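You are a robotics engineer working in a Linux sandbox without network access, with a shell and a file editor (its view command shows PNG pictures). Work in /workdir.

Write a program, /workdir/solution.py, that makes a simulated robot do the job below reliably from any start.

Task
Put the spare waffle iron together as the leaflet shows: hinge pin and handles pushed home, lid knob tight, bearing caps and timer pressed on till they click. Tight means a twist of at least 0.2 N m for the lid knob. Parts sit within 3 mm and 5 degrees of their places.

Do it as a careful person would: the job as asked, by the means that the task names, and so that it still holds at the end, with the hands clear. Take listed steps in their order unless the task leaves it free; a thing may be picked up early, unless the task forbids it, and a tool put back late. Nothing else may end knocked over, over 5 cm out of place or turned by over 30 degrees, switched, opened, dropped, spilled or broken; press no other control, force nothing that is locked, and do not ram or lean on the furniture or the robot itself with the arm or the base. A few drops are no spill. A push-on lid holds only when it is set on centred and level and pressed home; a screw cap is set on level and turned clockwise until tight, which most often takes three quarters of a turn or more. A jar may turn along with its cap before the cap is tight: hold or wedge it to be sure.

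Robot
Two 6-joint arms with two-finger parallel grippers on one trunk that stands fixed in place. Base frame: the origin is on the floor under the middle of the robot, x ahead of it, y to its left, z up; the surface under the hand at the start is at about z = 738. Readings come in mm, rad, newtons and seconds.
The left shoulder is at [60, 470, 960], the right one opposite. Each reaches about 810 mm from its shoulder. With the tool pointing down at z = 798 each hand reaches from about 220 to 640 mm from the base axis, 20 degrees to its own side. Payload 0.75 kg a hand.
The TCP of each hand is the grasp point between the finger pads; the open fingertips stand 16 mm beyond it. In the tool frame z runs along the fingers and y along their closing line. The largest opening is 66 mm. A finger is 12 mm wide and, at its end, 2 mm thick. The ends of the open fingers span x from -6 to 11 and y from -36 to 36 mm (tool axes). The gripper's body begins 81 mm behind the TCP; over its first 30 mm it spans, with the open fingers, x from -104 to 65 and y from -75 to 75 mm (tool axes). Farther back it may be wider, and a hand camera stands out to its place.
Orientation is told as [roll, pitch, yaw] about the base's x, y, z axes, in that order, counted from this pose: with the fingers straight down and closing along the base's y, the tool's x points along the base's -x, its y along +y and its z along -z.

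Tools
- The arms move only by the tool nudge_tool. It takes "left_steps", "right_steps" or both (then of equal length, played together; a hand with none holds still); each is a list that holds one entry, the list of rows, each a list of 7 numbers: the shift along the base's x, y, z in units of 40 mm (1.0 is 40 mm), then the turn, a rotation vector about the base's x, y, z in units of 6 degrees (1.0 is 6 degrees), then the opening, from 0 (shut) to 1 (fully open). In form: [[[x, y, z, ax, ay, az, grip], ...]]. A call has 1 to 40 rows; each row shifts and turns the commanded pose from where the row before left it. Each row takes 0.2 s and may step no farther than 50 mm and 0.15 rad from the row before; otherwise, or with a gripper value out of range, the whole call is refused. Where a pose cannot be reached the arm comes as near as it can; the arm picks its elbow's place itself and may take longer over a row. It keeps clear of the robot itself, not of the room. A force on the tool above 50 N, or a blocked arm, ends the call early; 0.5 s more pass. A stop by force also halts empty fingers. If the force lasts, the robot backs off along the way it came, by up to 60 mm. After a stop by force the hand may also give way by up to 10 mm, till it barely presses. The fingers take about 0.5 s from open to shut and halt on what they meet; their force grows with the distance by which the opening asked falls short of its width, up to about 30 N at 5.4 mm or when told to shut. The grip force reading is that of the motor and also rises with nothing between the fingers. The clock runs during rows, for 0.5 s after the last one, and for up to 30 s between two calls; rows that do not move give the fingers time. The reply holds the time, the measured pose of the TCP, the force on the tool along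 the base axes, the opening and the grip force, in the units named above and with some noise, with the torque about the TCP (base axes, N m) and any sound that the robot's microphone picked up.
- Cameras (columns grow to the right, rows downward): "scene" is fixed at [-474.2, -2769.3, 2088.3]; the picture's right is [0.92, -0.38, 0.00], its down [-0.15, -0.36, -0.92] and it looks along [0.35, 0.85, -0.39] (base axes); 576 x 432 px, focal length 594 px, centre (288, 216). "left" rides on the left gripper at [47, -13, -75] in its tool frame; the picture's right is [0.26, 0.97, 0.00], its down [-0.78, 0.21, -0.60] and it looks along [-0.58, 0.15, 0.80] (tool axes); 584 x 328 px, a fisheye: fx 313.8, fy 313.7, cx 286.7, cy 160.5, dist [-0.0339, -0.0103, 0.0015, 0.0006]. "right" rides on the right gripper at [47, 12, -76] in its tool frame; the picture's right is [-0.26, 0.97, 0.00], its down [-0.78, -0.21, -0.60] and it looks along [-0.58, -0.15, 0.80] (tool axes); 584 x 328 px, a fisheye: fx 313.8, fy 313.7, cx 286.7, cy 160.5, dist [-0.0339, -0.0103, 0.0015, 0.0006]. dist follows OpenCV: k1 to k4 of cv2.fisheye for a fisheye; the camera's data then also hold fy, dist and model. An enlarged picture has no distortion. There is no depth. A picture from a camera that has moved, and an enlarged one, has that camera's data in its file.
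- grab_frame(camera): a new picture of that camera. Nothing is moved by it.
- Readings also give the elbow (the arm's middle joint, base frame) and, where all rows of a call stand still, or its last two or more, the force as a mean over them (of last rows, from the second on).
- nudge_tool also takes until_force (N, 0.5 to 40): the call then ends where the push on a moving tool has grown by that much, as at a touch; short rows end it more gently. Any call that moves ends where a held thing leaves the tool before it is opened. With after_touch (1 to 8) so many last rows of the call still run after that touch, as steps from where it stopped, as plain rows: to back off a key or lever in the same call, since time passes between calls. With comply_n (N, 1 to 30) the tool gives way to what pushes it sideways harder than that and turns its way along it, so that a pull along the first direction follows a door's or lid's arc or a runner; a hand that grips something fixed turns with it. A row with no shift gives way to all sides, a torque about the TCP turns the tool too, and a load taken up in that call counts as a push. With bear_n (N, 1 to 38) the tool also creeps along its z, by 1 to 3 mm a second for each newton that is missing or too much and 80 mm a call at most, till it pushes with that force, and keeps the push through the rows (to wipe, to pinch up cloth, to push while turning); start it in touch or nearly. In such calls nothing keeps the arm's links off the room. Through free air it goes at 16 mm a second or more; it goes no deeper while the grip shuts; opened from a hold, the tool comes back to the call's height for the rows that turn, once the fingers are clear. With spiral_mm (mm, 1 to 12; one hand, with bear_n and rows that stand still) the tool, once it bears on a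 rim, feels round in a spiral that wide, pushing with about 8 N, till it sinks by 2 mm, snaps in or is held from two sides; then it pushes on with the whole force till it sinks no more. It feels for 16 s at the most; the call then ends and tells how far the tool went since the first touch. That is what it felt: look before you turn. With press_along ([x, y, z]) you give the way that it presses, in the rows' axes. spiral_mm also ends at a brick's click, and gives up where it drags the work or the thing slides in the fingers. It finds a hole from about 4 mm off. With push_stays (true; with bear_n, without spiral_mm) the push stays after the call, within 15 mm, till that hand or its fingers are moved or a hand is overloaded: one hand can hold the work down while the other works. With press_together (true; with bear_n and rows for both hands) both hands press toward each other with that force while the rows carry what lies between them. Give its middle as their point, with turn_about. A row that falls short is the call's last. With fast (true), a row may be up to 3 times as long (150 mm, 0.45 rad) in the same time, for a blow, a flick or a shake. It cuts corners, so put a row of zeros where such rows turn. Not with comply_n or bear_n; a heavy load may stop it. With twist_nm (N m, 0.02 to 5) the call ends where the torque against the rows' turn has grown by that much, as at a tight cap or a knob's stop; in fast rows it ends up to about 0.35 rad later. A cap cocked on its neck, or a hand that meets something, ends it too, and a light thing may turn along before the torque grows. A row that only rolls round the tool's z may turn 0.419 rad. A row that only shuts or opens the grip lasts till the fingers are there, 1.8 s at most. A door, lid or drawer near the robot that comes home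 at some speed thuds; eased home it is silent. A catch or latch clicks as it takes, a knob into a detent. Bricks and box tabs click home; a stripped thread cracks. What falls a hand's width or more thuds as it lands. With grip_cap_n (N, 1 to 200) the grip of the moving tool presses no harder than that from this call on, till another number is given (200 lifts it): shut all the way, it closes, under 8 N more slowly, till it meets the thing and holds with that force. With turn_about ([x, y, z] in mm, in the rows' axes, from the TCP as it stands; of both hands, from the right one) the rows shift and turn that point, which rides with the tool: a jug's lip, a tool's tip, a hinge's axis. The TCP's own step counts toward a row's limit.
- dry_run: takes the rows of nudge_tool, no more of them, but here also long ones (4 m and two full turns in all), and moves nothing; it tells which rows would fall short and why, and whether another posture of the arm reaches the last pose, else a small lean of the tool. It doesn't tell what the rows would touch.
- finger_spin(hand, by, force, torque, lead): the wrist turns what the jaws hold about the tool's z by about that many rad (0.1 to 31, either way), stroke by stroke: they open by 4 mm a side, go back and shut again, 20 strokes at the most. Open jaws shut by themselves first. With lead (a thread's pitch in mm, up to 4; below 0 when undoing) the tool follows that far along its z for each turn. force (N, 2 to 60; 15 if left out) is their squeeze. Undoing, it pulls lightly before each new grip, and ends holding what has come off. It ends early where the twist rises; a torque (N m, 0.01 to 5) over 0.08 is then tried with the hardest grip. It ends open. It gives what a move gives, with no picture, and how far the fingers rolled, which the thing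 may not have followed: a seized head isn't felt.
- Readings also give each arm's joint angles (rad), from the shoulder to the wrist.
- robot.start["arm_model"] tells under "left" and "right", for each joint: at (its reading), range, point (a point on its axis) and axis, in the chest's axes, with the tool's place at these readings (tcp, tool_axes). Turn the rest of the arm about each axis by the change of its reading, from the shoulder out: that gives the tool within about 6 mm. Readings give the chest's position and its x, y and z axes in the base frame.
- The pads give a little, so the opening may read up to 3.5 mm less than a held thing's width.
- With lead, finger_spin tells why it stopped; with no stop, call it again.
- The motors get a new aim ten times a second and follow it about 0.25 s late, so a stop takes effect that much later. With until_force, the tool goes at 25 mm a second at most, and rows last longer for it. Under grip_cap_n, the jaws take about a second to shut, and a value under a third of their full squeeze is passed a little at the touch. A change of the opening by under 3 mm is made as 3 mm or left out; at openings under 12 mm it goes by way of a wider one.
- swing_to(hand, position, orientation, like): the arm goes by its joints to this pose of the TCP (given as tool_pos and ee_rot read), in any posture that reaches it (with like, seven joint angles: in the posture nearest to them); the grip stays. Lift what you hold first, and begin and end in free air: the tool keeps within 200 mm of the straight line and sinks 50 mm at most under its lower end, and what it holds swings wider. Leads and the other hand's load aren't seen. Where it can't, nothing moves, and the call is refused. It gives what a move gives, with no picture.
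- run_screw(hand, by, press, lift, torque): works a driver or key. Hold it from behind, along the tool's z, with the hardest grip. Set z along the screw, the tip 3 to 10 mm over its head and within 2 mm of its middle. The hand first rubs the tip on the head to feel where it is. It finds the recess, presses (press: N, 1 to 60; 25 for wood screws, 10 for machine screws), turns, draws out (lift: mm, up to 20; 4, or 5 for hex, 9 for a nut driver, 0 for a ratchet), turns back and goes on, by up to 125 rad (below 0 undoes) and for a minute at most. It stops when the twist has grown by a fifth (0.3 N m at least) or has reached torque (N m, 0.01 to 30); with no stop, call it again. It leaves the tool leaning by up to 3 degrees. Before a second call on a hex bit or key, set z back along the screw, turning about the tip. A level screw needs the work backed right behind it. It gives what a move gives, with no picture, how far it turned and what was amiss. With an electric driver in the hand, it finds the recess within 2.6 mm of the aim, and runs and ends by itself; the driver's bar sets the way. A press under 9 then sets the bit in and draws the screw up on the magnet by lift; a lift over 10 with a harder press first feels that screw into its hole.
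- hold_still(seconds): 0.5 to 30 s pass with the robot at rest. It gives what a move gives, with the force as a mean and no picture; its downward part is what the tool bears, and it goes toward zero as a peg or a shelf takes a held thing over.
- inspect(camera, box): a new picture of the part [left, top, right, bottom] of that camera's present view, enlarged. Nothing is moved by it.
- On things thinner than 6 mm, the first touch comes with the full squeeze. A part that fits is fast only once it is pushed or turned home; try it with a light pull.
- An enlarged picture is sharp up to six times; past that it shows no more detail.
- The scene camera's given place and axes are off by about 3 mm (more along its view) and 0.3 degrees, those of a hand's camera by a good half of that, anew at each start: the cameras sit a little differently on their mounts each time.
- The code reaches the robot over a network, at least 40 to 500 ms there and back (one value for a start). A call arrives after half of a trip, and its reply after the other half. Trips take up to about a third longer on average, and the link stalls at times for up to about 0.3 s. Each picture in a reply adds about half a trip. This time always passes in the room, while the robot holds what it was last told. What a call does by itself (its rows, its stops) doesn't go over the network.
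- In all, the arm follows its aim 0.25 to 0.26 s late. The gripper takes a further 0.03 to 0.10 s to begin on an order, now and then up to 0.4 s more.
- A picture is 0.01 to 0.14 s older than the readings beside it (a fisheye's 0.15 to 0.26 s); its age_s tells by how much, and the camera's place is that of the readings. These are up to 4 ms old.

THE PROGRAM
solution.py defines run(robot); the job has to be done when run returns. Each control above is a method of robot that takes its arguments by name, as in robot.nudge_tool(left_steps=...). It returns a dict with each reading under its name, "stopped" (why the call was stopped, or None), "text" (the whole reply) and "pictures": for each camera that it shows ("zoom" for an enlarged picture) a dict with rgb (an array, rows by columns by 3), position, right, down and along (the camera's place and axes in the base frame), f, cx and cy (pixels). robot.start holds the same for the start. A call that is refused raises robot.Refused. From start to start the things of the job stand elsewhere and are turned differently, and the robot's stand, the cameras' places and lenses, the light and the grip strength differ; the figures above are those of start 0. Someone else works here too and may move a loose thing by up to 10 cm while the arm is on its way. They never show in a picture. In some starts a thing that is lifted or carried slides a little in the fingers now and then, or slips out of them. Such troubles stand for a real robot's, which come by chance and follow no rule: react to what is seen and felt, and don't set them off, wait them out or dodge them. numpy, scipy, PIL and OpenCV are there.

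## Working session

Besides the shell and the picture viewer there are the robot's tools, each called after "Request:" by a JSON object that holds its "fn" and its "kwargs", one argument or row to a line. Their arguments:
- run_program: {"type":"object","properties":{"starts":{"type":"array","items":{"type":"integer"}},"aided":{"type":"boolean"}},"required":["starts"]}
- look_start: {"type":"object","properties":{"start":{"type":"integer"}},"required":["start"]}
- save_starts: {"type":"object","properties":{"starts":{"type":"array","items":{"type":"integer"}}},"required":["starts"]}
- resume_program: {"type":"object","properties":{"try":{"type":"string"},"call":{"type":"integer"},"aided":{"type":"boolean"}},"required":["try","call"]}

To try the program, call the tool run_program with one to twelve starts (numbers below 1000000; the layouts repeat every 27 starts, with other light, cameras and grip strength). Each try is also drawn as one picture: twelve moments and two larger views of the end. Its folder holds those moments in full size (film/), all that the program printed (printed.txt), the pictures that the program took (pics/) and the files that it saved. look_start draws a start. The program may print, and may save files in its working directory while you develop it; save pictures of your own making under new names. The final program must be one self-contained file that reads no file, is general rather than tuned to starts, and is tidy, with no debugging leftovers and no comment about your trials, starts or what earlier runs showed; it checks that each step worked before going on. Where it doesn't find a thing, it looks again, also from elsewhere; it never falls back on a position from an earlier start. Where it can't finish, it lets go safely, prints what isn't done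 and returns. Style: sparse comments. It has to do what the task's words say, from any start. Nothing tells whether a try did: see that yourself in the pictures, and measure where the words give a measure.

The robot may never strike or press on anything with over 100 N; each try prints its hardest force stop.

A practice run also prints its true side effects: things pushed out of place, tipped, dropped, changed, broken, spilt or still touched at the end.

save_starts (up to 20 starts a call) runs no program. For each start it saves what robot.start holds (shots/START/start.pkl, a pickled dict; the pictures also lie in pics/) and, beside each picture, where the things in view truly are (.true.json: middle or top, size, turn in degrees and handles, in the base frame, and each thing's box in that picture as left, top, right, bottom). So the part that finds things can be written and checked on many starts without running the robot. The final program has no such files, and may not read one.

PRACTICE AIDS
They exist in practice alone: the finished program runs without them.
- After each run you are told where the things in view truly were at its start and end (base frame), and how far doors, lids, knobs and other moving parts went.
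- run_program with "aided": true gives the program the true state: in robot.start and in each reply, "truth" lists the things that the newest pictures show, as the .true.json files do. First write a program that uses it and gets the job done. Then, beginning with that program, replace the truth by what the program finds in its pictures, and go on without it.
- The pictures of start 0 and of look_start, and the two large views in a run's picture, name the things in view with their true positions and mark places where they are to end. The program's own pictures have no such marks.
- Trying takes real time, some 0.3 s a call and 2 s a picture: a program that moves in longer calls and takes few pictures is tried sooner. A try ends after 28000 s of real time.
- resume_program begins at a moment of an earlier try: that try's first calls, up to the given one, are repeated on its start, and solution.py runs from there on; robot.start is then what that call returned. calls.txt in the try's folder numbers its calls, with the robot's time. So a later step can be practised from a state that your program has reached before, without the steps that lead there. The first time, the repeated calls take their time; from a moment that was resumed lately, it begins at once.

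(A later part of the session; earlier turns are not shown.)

```bash
cd /workdir && cat src/j_table.py src/dev_log.py src/dev_kin.py kin.py vv.py
```

```text
# ---------------------------------------------------------------- making room, and drawing the frame within reach

WORK_X, WORK_Y = 345, -130
CELL = 5.0


class Workplace(Hands):
    def of_kind(self, kind):
        return [p for p in self.parts if p.kind is kind]

    def plan_table(self):
        """The table reaches at least as far as the parts on it; the frame is to come to its near edge."""
        self.frame, self.housing, self.lid = (self.of_kind(kind)[0] for kind in (FRAME, HOUSING, LID))
        self.axes = flat(*self.frame.local[:2, 3], 0, yaw_of(self.frame.local))
        P = apply(inv(self.axes), np.vstack([apply(p.local, p.kind.coarse) for p in self.parts]))[:, :2]
        self.low, self.high = P.min(0), P.max(0)
        y = min(0, max(self.low[1] + 106, apply(inv(self.axes), (WORK_X, WORK_Y, 0))[1]))
        x = (WORK_Y - apply(self.axes, (0, y, 0))[1]) / self.axes[1, 0]
        self.stops = [vec(0, y), vec(x, y)]
        self.lanes = [(vec(-170, y - 105), vec(170, 105)), (vec(min(x, 0) - 170, y - 105), vec(max(x, 0) + 170, y + 105))]

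    def footprint(self, kind, local):
        return thinned(apply(inv(self.axes) @ local, kind.coarse)[:, :2], 8.0)

    def from_lanes(self, P):
        return np.min([np.linalg.norm(P - np.clip(P, low, high), axis=-1) for low, high in self.lanes]
                      + [np.full(P.shape[:-1], 999.0)], axis=0)

    def in_lane(self, part):
        return self.from_lanes(self.footprint(part.kind, part.local)).min() < 14

    def spots(self, part, rests, apart, ignore=(), also=()):
        """Free poses on the table for a part, each with the room that it has to spare."""
        origin = self.low - 320
        grid = np.moveaxis(np.indices(((self.high + 320 - origin) / CELL).astype(int)), 0, -1) * CELL + origin
        cells = lambda P: tuple(np.clip(np.round((P - origin) / CELL).astype(int), 0, np.array(grid.shape[:2]) - 1).T)
        empty = np.ones(grid.shape[:2], np.uint8)
        for P in [apply(p.pose(), p.kind.skin) for p in self.parts if p is not part and p not in ignore] + [
                self.leaflet, *also]:
            empty[cells(apply(inv(self.axes), P)[:, :2])] = 0
        room = np.minimum(cv2.distanceTransform(empty, cv2.DIST_L2, 5) * CELL - apart, self.from_lanes(grid) - 22)
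        on_table = np.minimum(grid - self.low, self.high - grid).min(-1) - 12
        middles = grid[::2, ::2][on_table[::2, ::2] > 0]
        found = []
        for rest in rests:
            P = apply(rest, part.kind.coarse)
            spare = np.full(len(middles), 99.0)
            for field, points in ((room, P), (on_table, P[P[:, 2] < 12])):
                for p in thinned(points[:, :2], 8.0 if part.kind in SMALL else 16.0):
                    spare = np.minimum(spare, field[cells(middles + p)])
            found += [(s, self.axes @ shifted(rest, (*m, 0))) for s, m in zip(spare, middles) if s > 0]
        return found

    def shift_to(self, part, arms, places, grips=None):
        """Brings a part to the best of some (cost, pose on the table)."""
        places = sorted(places, key=lambda p: p[0])
        places = places[:12] + places[12:400:12]
        plan = self.choose(arms, part, grips or every_grip(part.kind), [(c, self.table.pose() @ T) for c, T in places])
        if plan is None:
            raise Trouble(f"no way to move the {part.kind.name}")
        _, arm, grip, place = plan
        self.take(arm, part, grip)
        self.set_down(arm, inv(self.table.pose()) @ place)

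    def park(self, part, also=()):
        """Lays a small part down upright where the right hand reaches it well."""
        rests = [flat(0, 0, 0, a * DEG) for a in (range(0, 360, 30) if part.kind.turns else (0,))]
        places = []
        for spare, T in self.spots(part, rests, 30, also=also):
            out = (T[:3, 3] - shoulder("right"))[:2]
            far = np.linalg.norm(out)
            across = abs(unit(out) @ T[:2, 0 if part.kind is PIN else 1]) if part.kind.turns else 0
            cost = max(0, far - 490) / 100 * (1 + across) + max(0, 290 - far) / 40 + spare / 40
            places += [(cost, B) for B in ([T] if part.kind.turns else alike(part.kind, T)[::4])]
        self.shift_to(part, self.arms, places, every_grip(part.kind) + askew_grips(part.kind))

    def clear_spot(self, part, local):
        wanted = cKDTree(self.footprint(part.kind, local))
        for p in self.parts:
            if p.kind in SMALL and p.parent is self.table and wanted.query(self.footprint(p.kind, p.local))[0].min() < 28:
                self.park(p, [apply(local, part.kind.skin)])

    def stage_housing(self):
        """Lays the housing where both hands will reach it: its long stem at the frame's front left corner."""
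        corner = self.axes @ flat(*self.stops[-1] + (-190, -105), 0)
        small = [p for p in self.parts if p.kind in SMALL]
        places = [(np.linalg.norm(apply(T, (250, 0, 0)) - corner[:3, 3]) / 25 + abs(yaw_of(inv(corner) @ T) + 0.42) * 2, T)
                  for _, T in self.spots(self.housing, [flat(0, 0, 0, -a * DEG) for a in (10, 17, 24, 31)], 16, small)]
        if not places:
            raise Trouble("no room for the housing")
        best = min(places, key=lambda p: p[0])
        self.clear_spot(self.housing, best[1])
        self.shift_to(self.housing, [self.left], [best])

    def move_lid_aside(self):
        rest = flat(0, 0, 0, yaw_of(inv(self.axes) @ self.lid.local))
        small = [p for p in self.parts if p.kind in SMALL]
        places = [(np.linalg.norm(T[:3, 3] - self.lid.local[:3, 3]) / 100, T)
                  for _, T in self.spots(self.lid, [rest], 14, small)]
        if not places:
            raise Trouble("no room for the lid")
        best = min(places, key=lambda p: p[0])
        self.clear_spot(self.lid, best[1])
        self.shift_to(self.lid, [self.right], [best])

    def make_room(self):
        if self.in_lane(self.lid):
            self.move_lid_aside()
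        self.stage_housing()
        while True:
            waiting = [p for p in self.parts if p.kind in SMALL and self.in_lane(p)]
            if not waiting:
                break
            self.park(min(waiting, key=lambda p: p.local[1, 3]))

    def frame_offset(self, stop):
        return apply(self.axes, (*stop, 0)) - self.frame.local[:3, 3]

    def handiest(self, arm, part, grips, shifts):
        """The grip on a part that stays where it is, or slides by the given shifts."""
        room = Room(self, arm, partner=False)
        rate = lambda g: g.cost + max(self.stance(arm, shifted(part.pose() @ g.T, d)) for d in shifts)
        for grip in sorted(grips, key=rate):
            T = part.pose() @ grip.T
            if rate(grip) < np.inf and arm.joints(T @ pose(-55 * EZ)) is not None and room.clearance(
                    arm.joints(T), grip.opening) > 0.5:
                return grip
        raise Trouble(f"the {arm.hand} hand does not reach the {part.kind.name}")

    def drag_frame(self, arm, stop, press):
        frame, kept, start = self.frame, arm.bias.copy(), arm.pose()
        way = unit(self.frame_offset(stop))
        for _ in range(12):
            left = self.frame_offset(stop)
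            if left @ way < 6:
                break
            was = arm.pose()[:3, 3]
            goal = pose((*(was + unit(left) * min(35, np.linalg.norm(left)))[:2], start[2, 3]), start[:3, :3])
            path = self.line(arm, arm.pose(), goal, 4.0)
            if path is None:
                break
            push = 8 * way - press * EZ
            free = self.send({arm: arm.rows(path, np.linspace(arm.pushing, push, len(path))) + arm.still(2)})
            arm.pushing = push
            self.advanced(arm, lambda: goal, way, 8)
            if free:
                off = arm.q - path[-1]
                arm.bias += 0.5 * off
            frame.local = shifted(frame.local, (arm.pose()[:3, 3] - was) * (1, 1, 0))
            frame.loosen(lying(frame.local, 5, 2.5))
            if not free or not self.measure(self.picture(arm), frame):
                frame.loosen(lying(frame.local, 12, 4))
                break
        arm.bias = kept
        self.relax(arm)

    def pull_frame(self):
        """Hooks the fingertips behind the fence, and draws the frame to the table's near edge."""
        arm, frame, stop = self.right, self.frame, self.stops[0]
        grips = [Grip(vec(0, -84 - 7 * np.sin(a), 18 + 7 * np.cos(a) + 5.5 * np.sin(a)), k * EX, rx(a) @ -EZ, 34, 0)
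                 for a in np.arange(0, 41, 5) * DEG for k in BOTH]
        grips = [g for g in grips if g.T[1, 0] < 0]
        grip = self.handiest(arm, frame, grips, (0, self.frame_offset(stop)))
        self.reach_for(arm, frame, grip)
        self.advance(arm, lambda: frame.pose() @ grip.T, -EZ, 6.0, 6.0)
        self.drag_frame(arm, stop, 12)
        self.glide(arm, shifted(arm.pose(), 15 * EZ), 5)
        self.draw_back(arm, grip.opening)
        self.sight(arm, frame)

    def hold_post(self, arm, shifts=(0,)):
        x = -150 * SIDE[arm.hand]
        grips = grips_at((x, 0, 72), EY, 56, lean=70, play=5) + grips_at((x, 0, 80), EX, 30, 0.3, 70)
        grip = self.handiest(arm, self.frame, grips, shifts)
        self.reach_for(arm, self.frame, grip)
        self.set_grip(arm, 0)
        return grip

    def slide_frame(self):
        offset = self.frame_offset(self.stops[1])
        arm = self.left if offset[1] > 0 else self.right
        grip = self.hold_post(arm, (0, offset))
        self.drag_frame(arm, self.stops[1], 0)
        self.draw_back(arm, grip.opening)
        self.sight(arm, self.frame)

    def bring_frame(self):
        for _ in range(3):
            if self.frame_offset(self.stops[0]) @ self.axes[:3, 1] < -15:
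                self.pull_frame()
        for _ in range(3):
            if abs(self.frame_offset(self.stops[1]) @ self.axes[:3, 0]) > 15:
                self.slide_frame()
        self.lanes = []


import pickle, time, copy
np.set_printoptions(suppress=True, precision=2, linewidth=200)
OUT = open("out.txt", "w")
def say(*a):
    print(*a, file=OUT, flush=True)
NAMES = {'waffle iron frame': (FRAME, 0), 'drip pan': (PAN, 0), 'bearing block': (BLOCK, 0), 'iron housing': (HOUSING, -41), 'eared waffle grid': (EARED, 0),
         'bossed waffle grid': (BOSSED, 0), 'iron lid': (LID, -62.5), 'hinge pin': (PIN, 0), 'iron handle': (HANDLE, 0), 'bearing cap': (CAP, 0), 'lid knob': (KNOB, 0), 'clip-on timer': (TIMER, 0)}
def true_parts(reply):
    return [(NAMES[t['name']][0], flat(*t['centre'][:2], t['foot_top_z'][0], t['yaw'] * DEG) @ flat(NAMES[t['name']][1], 0, 0), t) for t in reply.get('truth', []) if t['name'] in NAMES]
def show(T):
    return '(%.1f %.1f %.1f | %.1f %.1f %.1f)' % (*T[:3, 3], *Rotation.from_matrix(T[:3, :3]).as_euler('xyz', degrees=True))
class Spy:
    def __init__(self, robot):
        self.robot, self.start, self.Refused, self.n, self.truth, self.pic = robot, robot.start, robot.Refused, 0, true_parts(robot.start), None
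    def __getattr__(self, name):
        def call(**kw):
            r = getattr(self.robot, name)(**kw); self.n += 1
            if r.get('truth'): self.truth = true_parts(r)
            if r.get('pictures'): self.pic = list(r['pictures'].values())[0]
            extra = {k: v for k, v in r.items() if not k.startswith(("left_", "right_", "chest", "stopped in")) and k not in ("text", "pictures", "truth", "time", "head pan, tilt") and v is not None and 'times;' not in k and 'joints allow' not in k and k != 'taken'}
            if extra: say('   !! call', self.n, name, str(extra)[:420])
            return r
        return call
class Logged:
    views = None
    def picture(self, arm, *a, **k):
        view = super().picture(arm, *a, **k)
        self.flush(); self.cur = (self.robot.n, view, [])
        if self.views is not None:
            self.views.append(dict(n=self.robot.n, hand=arm.hand, pic=self.robot.pic, reply={k: v for k, v in self.reply.items() if k not in ('pictures', 'truth')}, eye=arm.eye.pose(), truth=[(k.name, T) for k, T, t in self.robot.truth]))
        return view
    def flush(self):
        if getattr(self, 'cur', None):
            n, view, marks = self.cur
            im = (255 * (view.rgb / 255.) ** 0.75).astype(np.uint8); im[~view.free] = im[~view.free] // 2 + np.uint8([0, 0, 60])
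            for uv, good in marks:
                for u in uv: cv2.circle(im, tuple(np.round(u * 8).astype(int)), 4, (0, 255, 0) if good else (255, 0, 255), -1, cv2.LINE_AA, 3)
            cv2.putText(im, '%d %s' % (n, view.arm.hand), (3, 14), 0, 0.5, (255, 255, 0))
            cv2.imwrite('v%04d.jpg' % n, im[..., ::-1], [cv2.IMWRITE_JPEG_QUALITY, 90]); self.cur = None
    def record(self, view, part, fit, good):
        if getattr(self, 'cur', None) and self.cur[1] is view: self.cur[2].append((fit.trace().uv, good))
        name = part.kind.name if hasattr(part, 'kind') else 'fingers'
        err = ''
        ts = [T for k, T, t in self.robot.truth if hasattr(part, 'kind') and k is part.kind]
        if ts:
            P = part.pose(); T = min(ts, key=lambda T: np.linalg.norm(T[:3, 3] - P[:3, 3]))
            err = 'err %s %.1f' % (P[:3, 3] - T[:3, 3], wrap(yaw_of(P) - yaw_of(T), 2 * np.pi / part.kind.turns if part.kind.turns else 1e-9) / DEG)
        say('    v%d %s %-13s %s m%.2f n%3d s%4.1f d%s %s' % (self.robot.n, view.arm.hand[0], name, 'ok ' if good else 'BAD', fit.match, fit.shown, fit.strain, show(inv(fit.C0) @ fit.C), err))
    def advanced(self, arm, goal, way, force):
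        say('      adv c%d %s F%.1f left %.1f off %s w%.1f f%s dq%s' % (self.robot.n, arm.hand[0], force, (goal()[:3, 3] - arm.pose()[:3, 3]) @ way, show(pose(arm.pose()[:3, 3] - goal()[:3, 3], arm.pose()[:3, :3] @ goal()[:3, :3].T)), arm.width, arm.force.round(), ((arm.aim + arm.sag(arm.q) - arm.q) / DEG).round(1)))
    def take(self, arm, part, grip):
        T = part.pose() @ grip.T
        say('== take', part.kind.name, arm.hand, 'c%d r %.0f tilt %.0f slant %.0f' % (self.robot.n, np.linalg.norm((T[:3, 3] - shoulder(arm.hand))[:2]), np.arccos(-T[2, 2] * .99999) / DEG, grip.slant / DEG))
        super().take(arm, part, grip)
        say('   held w%.1f' % arm.width, show(inv(pose(PAD)) @ part.local @ grip.shut @ pose(PAD)))
    moves = None
    def send(self, plans, **how):
        r = super().send(plans, **how)
        if self.moves is not None:
            for arm in plans:
                self.moves.append(dict(n=self.robot.n, hand=arm.hand, q=arm.q.copy(), aim=arm.aim.copy(), side=arm.side.copy(), load=arm.load(arm.q), free=arm.touching is None and r, bias=arm.bias.copy(), force=arm.force))
        return r

def save_state(w, name):
    robot, w.robot, cur, w.cur, views, w.views = w.robot, None, getattr(w, 'cur', None), None, w.views, None
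    kinds = {id(k): n for n, k in globals().items() if isinstance(k, Kind)}; shapes = {id(k.shape): n for n, k in globals().items() if isinstance(k, Kind)}
    class P(pickle.Pickler):
        def persistent_id(self, o):
            if id(o) in kinds: return ('k', kinds[id(o)])
            if id(o) in shapes: return ('s', shapes[id(o)])
            if isinstance(o, type) and globals().get(o.__name__) is o: return ('c', o.__name__)
    with open('state_%s_%d.pkl' % (name, robot.n), 'wb') as f: P(f).dump({k: v for k, v in w.__dict__.items() if k not in ('moves', 'reply')})
    say('## saved', name, robot.n)
    w.robot, w.cur, w.views = robot, cur, views
def load_state(cls, robot, blob, n):
    import io, base64, zlib
    class U(pickle.Unpickler):
        def persistent_load(self, p):
            return globals()[p[1]].shape if p[0] == 's' else globals()[p[1]]
    w = cls.__new__(cls); w.__dict__.update(U(io.BytesIO(zlib.decompress(base64.b64decode(blob)))).load()); w.robot = Spy(robot); w.robot.n = n
    return w
def truth_init(w):
    zt = w.robot.truth[0][1][2, 3]
    for k, T, t in w.robot.truth:
        w.parts.append(Part(w.belief, k, w.table, shifted(T, (0, 0, -zt)), spread(3, 3, 0.15, 0.05, 0.05, 1)))
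    w.leaflet = apply(w.of_kind(FRAME)[0].pose(), crust(corners(pm(260), (135, 345), (0, 275)), 12.0))
    for arm in w.arms: w.rest(arm)
    for arm in w.arms: w.calibrate_mount(arm)
    for arm, spots in ((w.right, ((600, -170), (380, -150), (690, -640), (390, -560))), (w.left, ((600, -100), (380, -80), (400, 230), (680, 380)))):
        for spot in spots:
            w.go_to_any(arm, w.viewpoints(arm, vec(*spot, 740), 450, (70, 60, 50), (290, 150)))
            w.measure_all(w.picture(arm), within=620)
        w.rest(arm)
def finish(w):
    w.flush(); pickle.dump(w.moves, open('moves.pkl', 'wb'))
    if w.views is not None: pickle.dump(w.views, open('views.pkl', 'wb'))

class Kin:
    """kinematic stand-in: arms go exactly where planned, pictures always agree"""
    def send(self, plans, **how):
        for arm in plans:
            arm.q = arm.last.copy()
            arm.width = 66 * arm.grip if arm.grip > 0 or getattr(arm, 'meets', None) is None else arm.meets
        self.calls += 1
        return True
    calls = pics = 0
    def get_in_step(self, arm): pass
    def picture(self, arm, *a):
        self.pics += 1
        return type('V', (), dict(arm=arm))
    def measure(self, view, part, least=0): return True
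    def calibrate_mount(self, arm): pass
    def grasp(self, arm, part, grip):
        arm.meets = grip.width
        super().grasp(arm, part, grip)
    def take(self, arm, part, grip):
        T = part.pose() @ grip.T
        say('  take', part.kind.name, arm.hand, 'r %.0f tilt %.0f slant %.0f' % (np.linalg.norm((T[:3, 3] - shoulder(arm.hand))[:2]), np.arccos(-T[2, 2] * .99999) / DEG, grip.slant / DEG))
        super().take(arm, part, grip)
    def let_go(self, arm, base, local, cov):
        T = arm.pose()
        say('     put', 'r %.0f tilt %.0f effort %.1f' % (np.linalg.norm((T[:3, 3] - shoulder(arm.hand))[:2]), np.arccos(-T[2, 2] * .99999) / DEG, self.effort(arm, arm.q, arm.held.kind.weight)))
        super().let_go(arm, base, local, cov)
for _name in ('learn',): pass
import pickle,os,sys,glob,traceback
sys.path.insert(0,'/workdir')
from topview import truth_of
TR={s:truth_of(s) for s in range(27)}
src=''.join(open(f).read() for f in sorted(glob.glob('/workdir/src/[a-z]_*.py'))+['/workdir/src/dev_log.py','/workdir/src/dev_kin.py'])
os.makedirs('/workdir/runs/tmp',exist_ok=True); os.chdir('/workdir/runs/tmp'); open('all.py','w').write(src)
exec(compile(src,'all.py','exec'))
Arm.learn=lambda self:None
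Top=globals().get('Job',Workplace)
class Dev(Kin,Top): pass
class Fake:
    class Refused(Exception): pass
def draw(w,k=0.33):
    im=np.full((int(760*k),int(1560*k),3),255,np.uint8)
    px=lambda P:((np.c_[680-P[:,1],920-P[:,0]])*k).astype(int)
    for sy in (470,-470): cv2.circle(im,tuple(px(np.array([[60,sy]]))[0].tolist()),int(560*k),(180,220,180),1)
    cv2.polylines(im,[px(apply(w.axes,[(*p,0) for p in rectangle((w.low[0],w.high[0]),(w.low[1],w.high[1]))]))],True,(200,200,200))
    COL={BLOCK:(255,100,0),CAP:(0,0,0),HANDLE:(0,0,255),PIN:(255,0,255),KNOB:(60,60,60),TIMER:(0,160,160)}
    for p in w.parts:
        for u,v in px(apply(p.pose(),p.kind.skin)):
            if 0<=v<im.shape[0] and 0<=u<im.shape[1]: im[v,u]=COL.get(p.kind,(150,150,150))
    return im
ims=[]
for s in eval(sys.argv[1]):
    f=Fake(); f.start=pickle.load(open(f'/workdir/shots/{s}/start.pkl','rb')); w=Dev(f); t0=time.process_time()
    T=true_parts(dict(truth=TR[s])); zt=T[0][1][2,3]; w.table.local[2,3]=zt
    for k,P,t in T: w.parts.append(Part(w.belief,k,w.table,shifted(P,(0,0,-zt)),spread(3,3,.15,.05,.05,1)))
    w.leaflet=apply(w.of_kind(FRAME)[0].pose(),crust(corners(pm(260),(135,345),(0,275)),12.0))
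    say('START',s); res='ok'; im=None
    try:
        for arm in w.arms: w.rest(arm)
        w.plan_table(); w.make_room(); w.bring_frame(); im=draw(w)
        if len(sys.argv)>2: w.assemble()
    except Trouble as e: res=str(e); say('TROUBLE',e); traceback.print_exc(file=OUT)
    print(s,len(T),res,'calls',w.calls,'pics',w.pics,'cpu %.0f'%(time.process_time()-t0),w.frame.pose()[:2,3],flush=True)
    im=draw(w) if im is None else im; cv2.putText(im,'%d %s'%(s,res),(5,15),0,0.5,(0,0,0)); ims.append(im)
while len(ims)%4: ims.append(ims[0]*0)
cv2.imwrite('/workdir/tmp/a.png',np.vstack([np.hstack(ims[i:i+4]) for i in range(0,len(ims),4)]))
import sys,glob,cv2,numpy as np
d=sys.argv[1]; fs=sorted(glob.glob(f'runs/{d}/v*.jpg')); cols=int(sys.argv[2]); k=float(sys.argv[3])
if len(sys.argv)>4:
    sel=[]
    for a in sys.argv[4:]:
        lo,hi=(a.split('-')+[a])[:2]; sel+=[f for f in fs if int(lo)<=int(f[-8:-4])<=int(hi)]
    fs=sel
ims=[cv2.imread(f) for f in fs]; ims=[cv2.resize(i,None,fx=k,fy=k,interpolation=cv2.INTER_AREA if k<1 else cv2.INTER_CUBIC) for i in ims]
rows=[]
for i in range(0,len(ims),cols):
    r=ims[i:i+cols]; h=max(x.shape[0] for x in r); w=max(x.shape[1] for x in ims)
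    M=np.zeros((h,w*cols,3),np.uint8)
    for j,x in enumerate(r): M[:x.shape[0],j*w:j*w+x.shape[1]]=x
    rows.append(M)
cv2.imwrite('tmp/a.png',np.vstack(rows)); print(len(ims))
```

```bash
cd /workdir && ls runs/016_start24 | head -30; ls runs/016_start24/film; ls start0 start0/pics; grep -v "^    v" runs/016_start24/out.txt | tail -60 | cut -c1-220; ls pics tmp | head -60
```

```text
calls.txt
film
film.png
moves.pkl
out.txt
pics
printed.txt
solution.py
state_frame_258.pkl
state_room_209.pkl
v0006.jpg
v0008.jpg
v0010.jpg
v0012.jpg
v0014.jpg
v0016.jpg
v0018.jpg
v0020.jpg
v0023.jpg
v0025.jpg
v0027.jpg
v0029.jpg
v0032.jpg
v0039.jpg
v0041.jpg
v0050.jpg
v0052.jpg
v0060.jpg
v0062.jpg
v0073.jpg
00_0s.png
01_26s.png
02_48s.png
03_75s.png
04_102s.png
05_139s.png
06_169s.png
07_216s.png
08_280s.png
09_353s.png
10_423s.png
11_499s.png
start0:
pics

start0/pics:
000_left.json
000_left.png
000_right.json
000_right.png
000_scene.json
000_scene.png
      adv c86 r F0.0 left 3.8 off (0.6 0.3 3.8 | -0.3 0.0 0.1) w18.8 f[-6.  2.  6.] dq[ 0.1  0.9  0.9  0.1 -0.4 -0.5]
      adv c87 r F0.0 left 3.7 off (1.7 -0.1 3.7 | -0.5 -0.4 0.1) w18.8 f[ 1. -1.  8.] dq[-0.2  1.3  0.8  0.4 -0.3 -0.5]
      adv c88 r F2.0 left 3.7 off (1.7 -0.1 3.7 | -0.5 -0.4 0.2) w18.8 f[-1.  0.  8.] dq[-0.1  1.3  0.4  0.3  0.3 -0.3]
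      adv c89 r F4.7 left 3.7 off (1.3 -0.0 3.7 | -0.4 -0.3 0.4) w18.8 f[-5.  4. 10.] dq[-0.1  1.6  0.6  0.2  0.2 -0.1]
      adv c90 r F6.0 left 3.6 off (1.3 -0.0 3.6 | -0.4 -0.2 0.4) w18.8 f[-1.  0. 11.] dq[-0.1  1.7  0.8  0.3  0.   0.2]
== take bearing block right c95 r 511 tilt 0 slant 0
      adv c101 r F0.0 left 0.9 off (-0.9 -1.4 0.9 | -0.3 0.3 -0.2) w53.8 f[-8. -7.  2.] dq[ 0.2  0.9  0.   0.1 -0.4  0.1]
   held w37.0 (-1.4 -0.1 0.8 | 0.5 -0.1 -0.0)
      adv c108 r F0.0 left 1.6 off (-0.6 1.1 1.6 | 0.2 0.0 -0.0) w37.0 f[-2. -0.  3.] dq[ 0.2  0.6  0.8 -0.  -0.4 -0.1]
      adv c109 r F0.0 left 0.3 off (-0.0 1.5 0.3 | -0.1 -0.1 -0.0) w37.0 f[-14.   1.   6.] dq[-0.1  0.8  0.5  0.  -0.7 -0.2]
      adv c110 r F2.0 left 0.3 off (0.1 1.4 0.3 | -0.1 -0.1 -0.0) w37.0 f[-10.   0.   7.] dq[-0.2  1.   0.6  0.3 -0.5 -0.4]
== take lid knob right c115 r 477 tilt 0 slant 0
      adv c121 r F0.0 left -0.1 off (-0.4 0.5 -0.1 | 0.1 0.2 -0.1) w46.0 f[1. 2. 5.] dq[ 0.2  0.7  0.8 -0.1 -0.3  0.2]
   held w27.8 (0.2 -0.0 -0.5 | 0.2 -0.4 -0.0)
      adv c129 r F0.0 left 1.8 off (0.1 1.3 1.8 | 0.2 -0.2 0.2) w27.8 f[ 3. -1.  4.] dq[ 0.   0.6  1.1 -0.6 -0.4  0.1]
      adv c130 r F0.0 left 2.0 off (0.2 0.6 2.0 | 0.2 -0.3 0.2) w27.8 f[-14.  10.   9.] dq[ 0.1  1.   0.7 -0.6 -0.7  0.5]
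      adv c131 r F2.0 left 2.0 off (0.3 0.6 2.0 | -0.1 -0.1 0.2) w27.8 f[-10.   6.   9.] dq[ 0.   1.2  0.8 -0.3 -0.5  0.3]
      adv c132 r F4.7 left 1.9 off (0.4 0.6 1.9 | -0.2 -0.1 0.1) w27.8 f[-9.  5. 12.] dq[-0.1  1.5  1.  -0.2 -0.3  0.1]
      adv c133 r F6.0 left 1.8 off (0.4 0.5 1.8 | -0.2 -0.1 0.1) w27.8 f[-9.  6. 14.] dq[-0.1  1.7  1.1  0.1 -0.3  0. ]
== take bearing cap right c138 r 435 tilt 10 slant 0
      adv c146 r F0.0 left 0.3 off (0.3 0.8 0.3 | -0.1 0.1 0.5) w62.8 f[-1.  1.  4.] dq[ 0.   0.6  0.6 -0.3 -0.4  0.5]
   held w47.8 (0.3 0.3 0.6 | 0.9 -1.0 1.1)
      adv c154 r F0.0 left 0.6 off (-0.9 0.5 0.6 | 0.0 0.3 -0.2) w47.8 f[-19.   2.   4.] dq[-0.1  0.7  0.7 -0.2 -0.7  0.2]
      adv c155 r F0.0 left 0.8 off (-0.0 0.6 0.8 | -0.0 -0.1 -0.1) w47.8 f[-6.  1.  6.] dq[-0.1  1.   0.7 -0.  -0.4 -0.1]
      adv c156 r F2.0 left 0.7 off (0.2 0.6 0.7 | -0.1 -0.1 -0.1) w47.8 f[-3.  0.  8.] dq[-0.1  1.2  0.7  0.1 -0.2 -0.2]
      adv c157 r F4.7 left 0.6 off (0.3 0.5 0.6 | -0.1 -0.1 -0.0) w47.8 f[-4.  0.  9.] dq[-0.1  1.5  1.   0.  -0.  -0. ]
      adv c158 r F6.0 left 0.6 off (0.2 0.4 0.6 | -0.1 0.0 0.3) w47.8 f[-13.   2.  12.] dq[-0.1  1.6  1.2 -0.  -0.2  0.2]
== take bearing block right c163 r 520 tilt 20 slant 0
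      adv c169 r F0.0 left 1.8 off (1.0 0.1 2.1 | 0.2 -0.4 0.1) w53.8 f[-9. -7.  3.] dq[ 0.2  0.8 -0.   0.3 -0.5 -0.1]
      adv c170 r F0.0 left -0.1 off (0.7 0.3 0.1 | 0.2 -0.3 0.2) w53.8 f[-6. -6.  4.] dq[ 0.4  0.8 -0.2 -0.  -0.3  0.5]
   held w37.0 (0.6 -0.1 -0.4 | -0.0 -0.2 0.1)
      adv c178 r F0.0 left 3.3 off (0.3 -0.1 3.3 | 0.1 0.0 -0.0) w37.0 f[1. 1. 2.] dq[ 0.3  0.7  0.5 -0.2 -0.4  0.5]
      adv c179 r F0.0 left 1.1 off (0.6 0.8 1.1 | 0.3 -0.1 -0.1) w37.0 f[-0. -0.  4.] dq[ 0.3  1.   0.5 -0.3 -0.5  0.4]
      adv c180 r F0.0 left 0.1 off (0.6 0.4 0.1 | 0.3 -0.1 -0.1) w37.0 f[4. 6. 3.] dq[ 0.3  0.9  0.4 -0.5 -0.1  0.3]
      adv c181 r F2.0 left 0.4 off (0.7 1.6 0.4 | 0.4 -0.2 -0.1) w37.0 f[3. 6. 5.] dq[ 0.3  1.2  0.3 -0.5  0.2  0.2]
== take bearing cap left c186 r 643 tilt 20 slant 0
      adv c193 l F0.0 left 1.9 off (-0.7 0.2 1.9 | -0.2 0.1 0.2) w63.0 f[-5.  6.  3.] dq[ 0.2  1.3 -0.9 -0.3  0.4  0.4]
      adv c194 l F0.0 left -0.2 off (-1.0 -0.8 -0.0 | -0.2 0.1 0.2) w63.0 f[-15.  17.   4.] dq[ 0.2  1.4 -1.  -0.2  0.5  0.1]
   held w47.8 (-1.1 0.0 -0.7 | 0.0 0.7 0.1)
      adv c202 l F0.0 left 4.7 off (0.1 0.1 4.7 | 0.1 -0.3 0.1) w47.8 f[-2. -0.  3.] dq[-0.2  1.1  0.  -0.1 -0.   0.1]
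      adv c203 l F0.0 left 0.5 off (-0.4 0.3 0.5 | 0.1 -0.1 -0.0) w47.8 f[-6.  8.  5.] dq[-0.1  1.1 -0.4  0.1 -0.  -0. ]
      adv c204 l F2.0 left 0.3 off (-0.3 0.3 0.3 | 0.1 -0.0 -0.1) w47.8 f[-1. -0.  9.] dq[-0.1  1.4 -0.2  0.3 -0.2  0.2]
## saved room 209
      adv c217 r F0.0 left 0.7 off (0.3 0.6 0.7 | 0.0 -0.2 -0.0) w50.0 f[-2. -1.  4.] dq[ 0.1  0.8  0.3 -0.3 -0.2  0.3]
      adv c218 r F0.0 left 0.7 off (-0.2 0.1 0.7 | -0.0 0.0 -0.0) w50.0 f[-16.  -8.   2.] dq[ 0.1  0.8  0.2 -0.2 -0.1  0.1]
      adv c219 r F2.0 left 0.6 off (-0.1 0.2 0.6 | -0.0 0.0 0.3) w50.0 f[-7. -3.  5.] dq[ 0.1  1.   0.4 -0.1 -0.4  0.5]
      adv c220 r F4.7 left 0.5 off (0.2 0.1 0.5 | -0.0 -0.1 -0.2) w50.0 f[-4. -1. 11.] dq[ 0.1  1.4  0.8 -0.1 -0.3  0.3]
      adv c221 r F8.3 left 0.5 off (0.2 0.2 0.5 | -0.0 -0.1 -0.2) w50.0 f[ 3.  2. 14.] dq[ 0.1  1.8  1.  -0.  -0.3 -0. ]
      adv c222 r F8.0 left -10.4 off (-11.1 5.7 0.4 | 0.6 2.3 -0.7) w50.0 f[13.  3.  4.] dq[1.4 0.9 1.6 0.3 0.  0.2]
      adv c224 r F8.0 left -3.5 off (-3.7 0.8 -0.1 | 0.3 0.9 -0.3) w50.0 f[17.  6.  5.] dq[1.7 0.8 1.6 0.2 0.2 0.5]
      adv c226 r F8.0 left -2.1 off (-2.0 -0.7 -0.3 | -0.0 0.4 0.2) w50.0 f[16.  6.  5.] dq[1.7 0.7 1.4 0.4 0.3 0.8]
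      adv c228 r F8.0 left -1.9 off (-1.8 -0.5 -0.4 | -0.1 0.5 0.1) w50.0 f[16.  6.  4.] dq[1.7 0.6 1.5 0.2 0.  0.9]
      adv c230 r F8.0 left 0.3 off (0.4 -1.2 -0.4 | 0.0 0.1 0.2) w50.0 f[15.  6.  4.] dq[2.  0.5 1.4 0.3 0.2 1.3]
      adv c232 r F8.0 left -1.1 off (-1.0 -1.0 -0.6 | -0.0 0.3 0.2) w50.0 f[14.  6.  2.] dq[2.  0.4 1.2 0.1 0.1 1.5]
      adv c245 l F0.0 left 2.1 off (-0.1 0.4 2.2 | -0.2 -0.1 -0.0) w65.8 f[-9. 13.  3.] dq[ 0.2  1.2 -0.8  0.4  0.   0.4]
      adv c246 l F0.0 left 0.4 off (0.1 -0.4 0.6 | -0.1 0.1 0.2) w65.8 f[-12.  16.   1.] dq[ 0.2  1.1 -0.6  0.2  0.2  0.1]
      adv c248 l F8.0 left -5.2 off (1.6 5.3 -1.3 | 1.5 -0.5 -0.6) w55.8 f[  6. -15.  -5.] dq[-2.3 -0.4  0.5 -0.6 -0.1 -0.5]
      adv c250 l F8.0 left -5.2 off (1.6 5.3 -4.6 | 1.1 -0.3 -0.1) w55.8 f[  9. -17.  -6.] dq[-2.1 -0.6  0.1 -0.2  0.2 -0.7]
      adv c252 l F8.0 left -5.3 off (4.1 5.6 -5.7 | 0.8 -0.1 -0.2) w55.8 f[ 10. -16.  -9.] dq[-1.6 -1.1  0.3 -0.3 -0.1  0. ]
## saved frame 258
pics:

tmp:
a.png
b.png
bundle.pkl
c0.py
cams12.pkl
cams3.pkl
cams7.pkl
f2.py
fit0.pkl
fit1.pkl
fit10.pkl
fit100.pkl
fit101.pkl
fit11.pkl
fit12.pkl
fit13.pkl
fit14.pkl
fit15.pkl
fit16.pkl
fit17.pkl
fit18.pkl
fit19.pkl
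fit2.pkl
fit20.pkl
fit21.pkl
fit22.pkl
fit23.pkl
fit24.pkl
fit25.pkl
fit26.pkl
fit3.pkl
fit36.pkl
fit39.pkl
fit4.pkl
fit42.pkl
fit43.pkl
fit45.pkl
fit46.pkl
fit47.pkl
fit48.pkl
fit5.pkl
fit50.pkl
fit52.pkl
fit53.pkl
fit55.pkl
fit56.pkl
fit57.pkl
fit58.pkl
fit59.pkl
fit6.pkl
fit60.pkl
fit61.pkl
fit62.pkl
fit63.pkl
fit65.pkl
fit66.pkl
fit67.pkl
```

View /workdir/runs/016_start24/film.png

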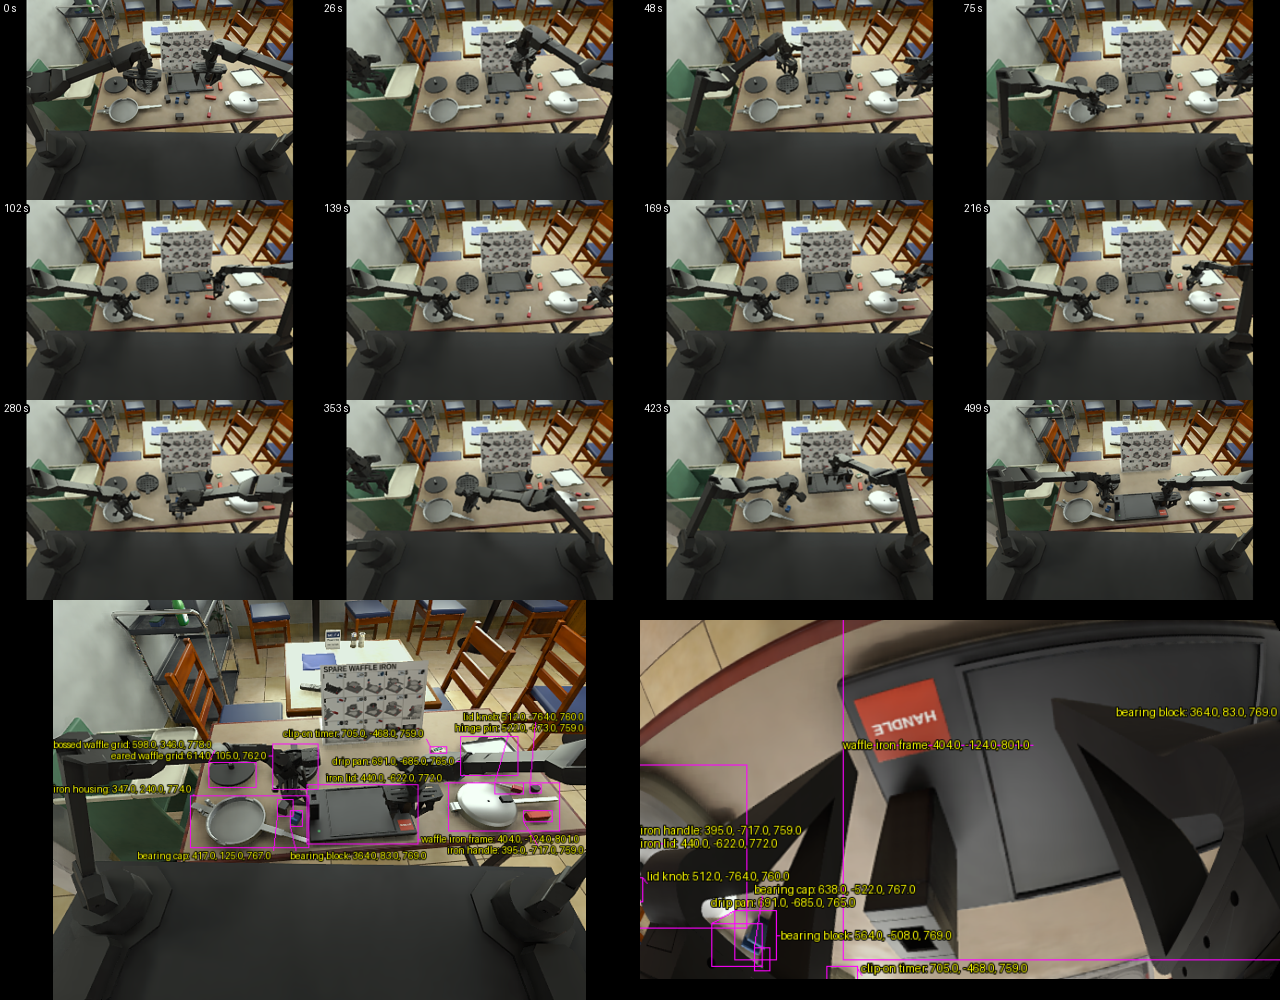

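```bash
cd /workdir && rm -f tmp/a.png && python kin.py "[24,0,1,2,3,5,6,7]" && grep -n -A18 "start 24\|START 24\|^24" alltruth.txt | head -30 | cut -c1-250
```

```text
24 15 ok calls 168 pics 46 cpu 10 [ 400.51 -130.  ]
0 15 ok calls 175 pics 45 cpu 10 [ 361.7 -137.1]
1 15 ok calls 175 pics 45 cpu 7 [ 405.12 -136.11]
2 15 ok calls 168 pics 44 cpu 7 [ 353.58 -130.  ]
3 15 ok calls 170 pics 45 cpu 9 [ 399.87 -130.  ]
5 15 ok calls 160 pics 41 cpu 7 [ 441.3  -132.49]
6 15 ok calls 158 pics 41 cpu 8 [ 395.08 -131.9 ]
7 15 ok calls 204 pics 53 cpu 9 [ 378.42 -130.  ]
385:START 24 15
386-    waffle iron frame    [633.0, -211.0, 801.0] [340.0, 210.0, 104.0] -84.0 0 [749.0, 853.0] {}
387-    drip pan             [691.0, -685.0, 765.0] [200.0, 180.0, 32.0] -79.0 0 [749.0, 781.0] {}
388-    bearing block        [437.0, -111.0, 769.0] [24.0, 38.0, 40.0] -101.0 0 [749.0, 789.0] {}
389-    bearing block        [483.0, -187.0, 769.0] [24.0, 38.0, 40.0] -83.0 0 [749.0, 789.0] {}
390-    iron housing         [367.0, 201.0, 774.0] [418.0, 190.0, 49.0] -83.0 0 [749.0, 798.0] {}
391-    eared waffle grid    [614.0, 105.0, 762.0] [174.0, 230.0, 25.0] -84.0 0 [749.0, 774.0] {}
392-    bossed waffle grid   [598.0, 346.0, 778.0] [174.0, 174.0, 57.0] -77.0 0 [749.0, 807.0] {}
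393-    iron lid             [440.0, -622.0, 772.0] [375.0, 190.0, 46.0] -85.0 0 [749.0, 795.0] {}
394-    hinge pin            [359.0, -319.0, 759.0] [20.0, 90.0, 20.0] -109.0 0 [749.0, 769.0] {}
395-    iron handle          [478.0, -350.0, 759.0] [74.0, 24.0, 20.0] -101.0 0 [749.0, 769.0] {}
396-    iron handle          [589.0, -448.0, 759.0] [74.0, 24.0, 20.0] -9.0 0 [749.0, 769.0] {}
397-    bearing cap          [454.0, -45.0, 767.0] [31.0, 49.0, 36.0] -74.0 0 [749.0, 785.0] {}
398-    bearing cap          [315.0, -118.0, 767.0] [31.0, 49.0, 36.0] -178.0 0 [749.0, 785.0] {}
399-    lid knob             [429.0, -172.0, 760.0] [30.0, 30.0, 21.0] 180.0 0 [749.0, 770.0] {}
400-    clip-on timer        [705.0, -468.0, 759.0] [48.0, 36.0, 20.0] -68.0 0 [749.0, 769.0] {}
401-START 25 15
402-    waffle iron frame    [619.0, -230.0, 797.0] [340.0, 210.0, 104.0] -92.0 0 [745.0, 849.0] {}
403-    drip pan             [689.0, -692.0, 761.0] [200.0, 180.0, 32.0] 6.0 0 [745.0, 777.0] {}
```

View /workdir/tmp/a.png

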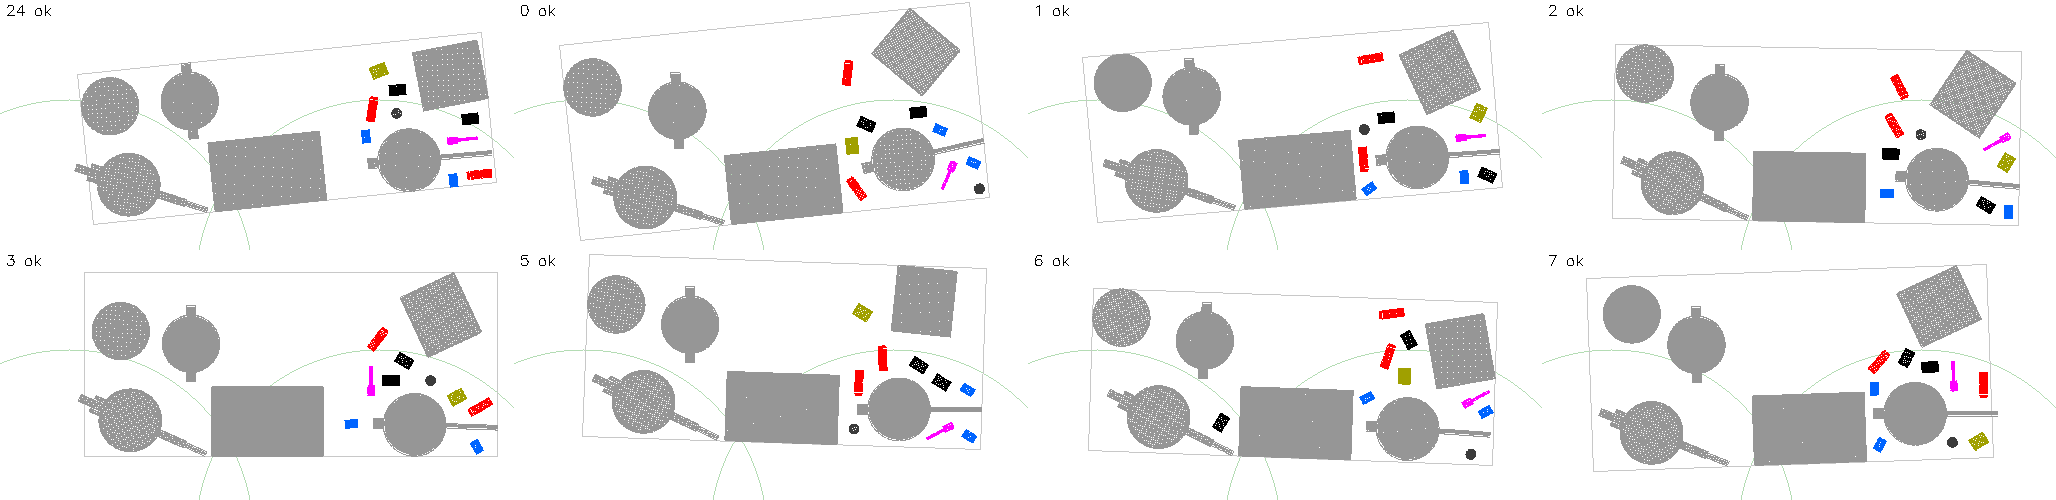

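```bash
cd /workdir && grep "bossed\|eared\|frame " alltruth.txt | awk '{printf "%s ", $(NF-4); if (NR%3==0) printf " | "}'; echo; ls runs; for d in runs/00[1-6]*; do echo $d $(ls $d/pics | grep -c png) $(ls $d | head -20 | tr '\n' ' '); done
```

```text
-84.0 -87.0 -12.0  | -85.0 -86.0 -89.0  | -91.0 -91.0 -17.0  | -90.0 -90.0 77.0  | -90.0 -88.0 2.0  | -92.0 -90.0 -108.0  | -92.0 -93.0 -154.0  | -88.0 -89.0 0.0  | -95.0 -98.0 -1.0  | -95.0 -89.0 -9.0  | -88.0 -88.0 49.0  | -97.0 -97.0 131.0  | -88.0 -89.0 77.0  | -85.0 -84.0 -31.0  | -97.0 -96.0 24.0  | -92.0 -91.0 -88.0  | -94.0 -93.0 146.0  | -89.0 -86.0 93.0  | -95.0 -96.0 -8.0  | -86.0 -88.0 -69.0  | -99.0 84.0 159.0  | -96.0 -95.0 104.0  | -91.0 -91.0 116.0  | -89.0 -92.0 25.0  | -84.0 -84.0 -77.0  | -92.0 -93.0 121.0  | -90.0 -91.0 -88.0  | -84.0 -87.0 -12.0  | -85.0 -86.0 -89.0  | -84.0 -87.0 -12.0  | 
003_start0
004_start0
005_start1
006_start7
007_start1
007_start11
007_start3
007_start4
007_start8
008_start12
008_start3
008_start7
009_start12
010_start3
010_start7
011_start12
012_start16
012_start2
013_start16
014_start24
015_start24
016_start24
tmp
runs/003_start0 13 calls.txt film film.png pics printed.txt solution.py
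runs/004_start0 16 calls.txt film film.png pics printed.txt solution.py
runs/005_start1 15 calls.txt film film.png pics printed.txt solution.py
runs/006_start7 55 calls.txt film film.png log.pkl pics printed.txt solution.py
```

```bash
cd /workdir && ls runs/003_start0/pics runs/004_start0/pics runs/005_start1/pics | grep png | tr '\n' ' '; python - <<'E'
import cv2,glob,numpy as np
fs=sorted(glob.glob('runs/00[345]*/pics/*.png'))
ims=[]
for f in fs:
    i=cv2.imread(f); i=cv2.resize(i,(200,130),interpolation=cv2.INTER_AREA); cv2.putText(i,f[5:8]+f.split('/')[-1][:9],(2,12),0,0.4,(0,255,255)); ims.append(i)
while len(ims)%8: ims.append(ims[0]*0)
cv2.imwrite('tmp/a.png',np.vstack([np.hstack(ims[i:i+8]) for i in range(0,len(ims),8)]))
E
```

```text
000_left.png 000_right.png 000_scene.png 001_zoom.png 002_zoom.png 003_zoom.png 004_zoom.png 005_zoom.png 006_zoom.png 007_zoom.png 008_zoom.png 009_zoom.png 010_zoom.png 000_left.png 000_right.png 000_scene.png 002_left.png 003_zoom.png 004_zoom.png 005_zoom.png 006_zoom.png 007_zoom.png 008_zoom.png 009_zoom.png 010_zoom.png 011_zoom.png 012_zoom.png 013_zoom.png 014_zoom.png 000_left.png 000_right.png 000_scene.png 004_right.png 005_zoom.png 006_zoom.png 007_zoom.png 009_right.png 010_zoom.png 011_zoom.png 012_zoom.png 014_right.png 015_zoom.png 017_zoom.png 018_zoom.png 
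```

View /workdir/tmp/a.png

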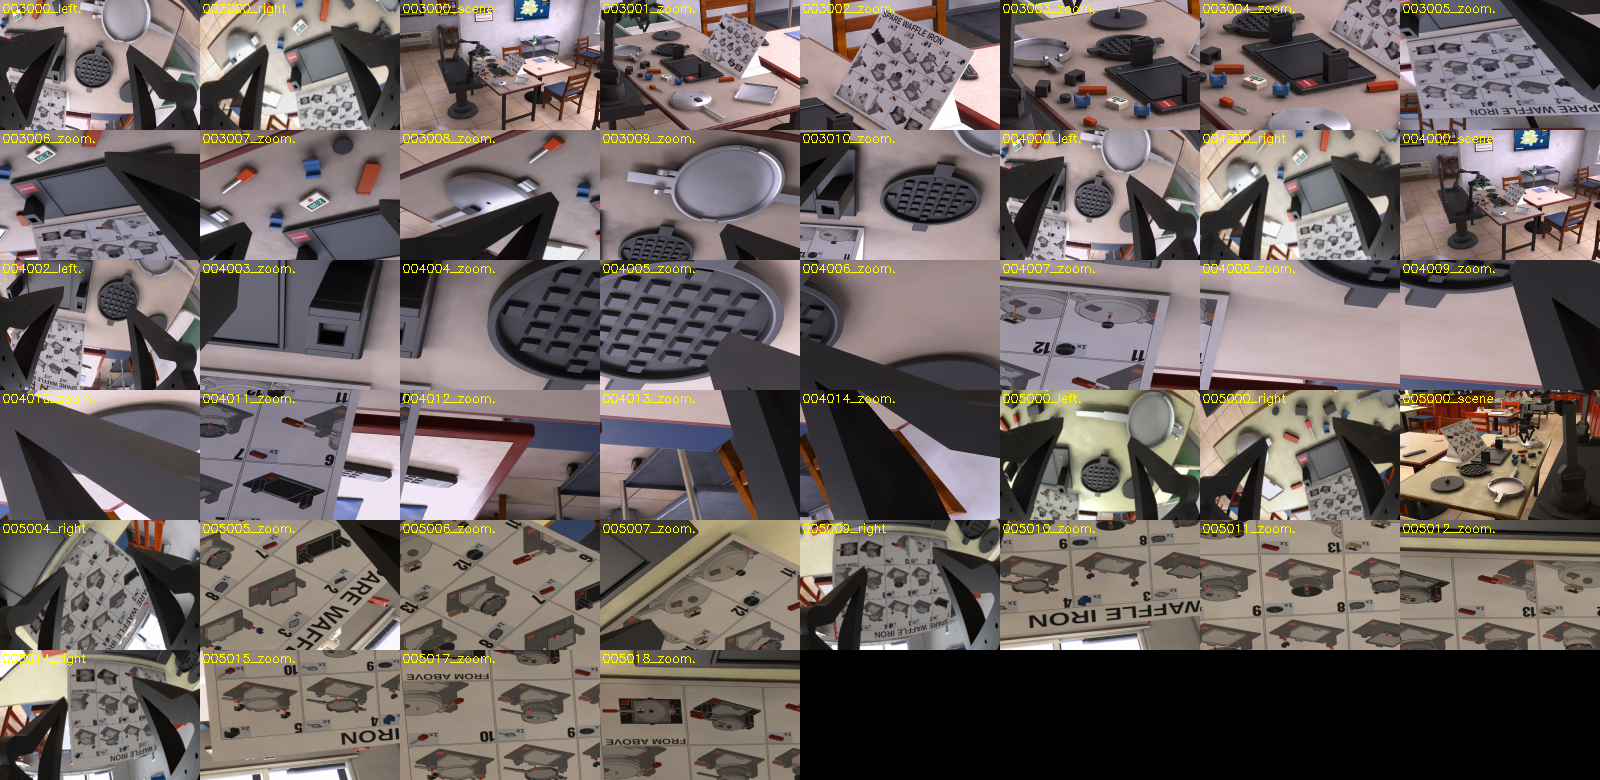

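```bash
cd /workdir && rm -f tmp/a.png && python - <<'E'
import cv2,glob,numpy as np
fs=['runs/005_start1/pics/%s_zoom.png'%k for k in ('018','017','011','012')]+['runs/004_start0/pics/007_zoom.png','runs/005_start1/pics/007_zoom.png']
ims=[cv2.resize(cv2.rotate(cv2.imread(f),cv2.ROTATE_180),(780,440),interpolation=cv2.INTER_CUBIC) for f in fs]
ims=[(255*(i/255.)**0.7).astype(np.uint8) for i in ims]
cv2.imwrite('tmp/a.png',np.vstack([np.hstack(ims[i:i+2]) for i in range(0,len(ims),2)]))
E
```

```text
(no output)
```

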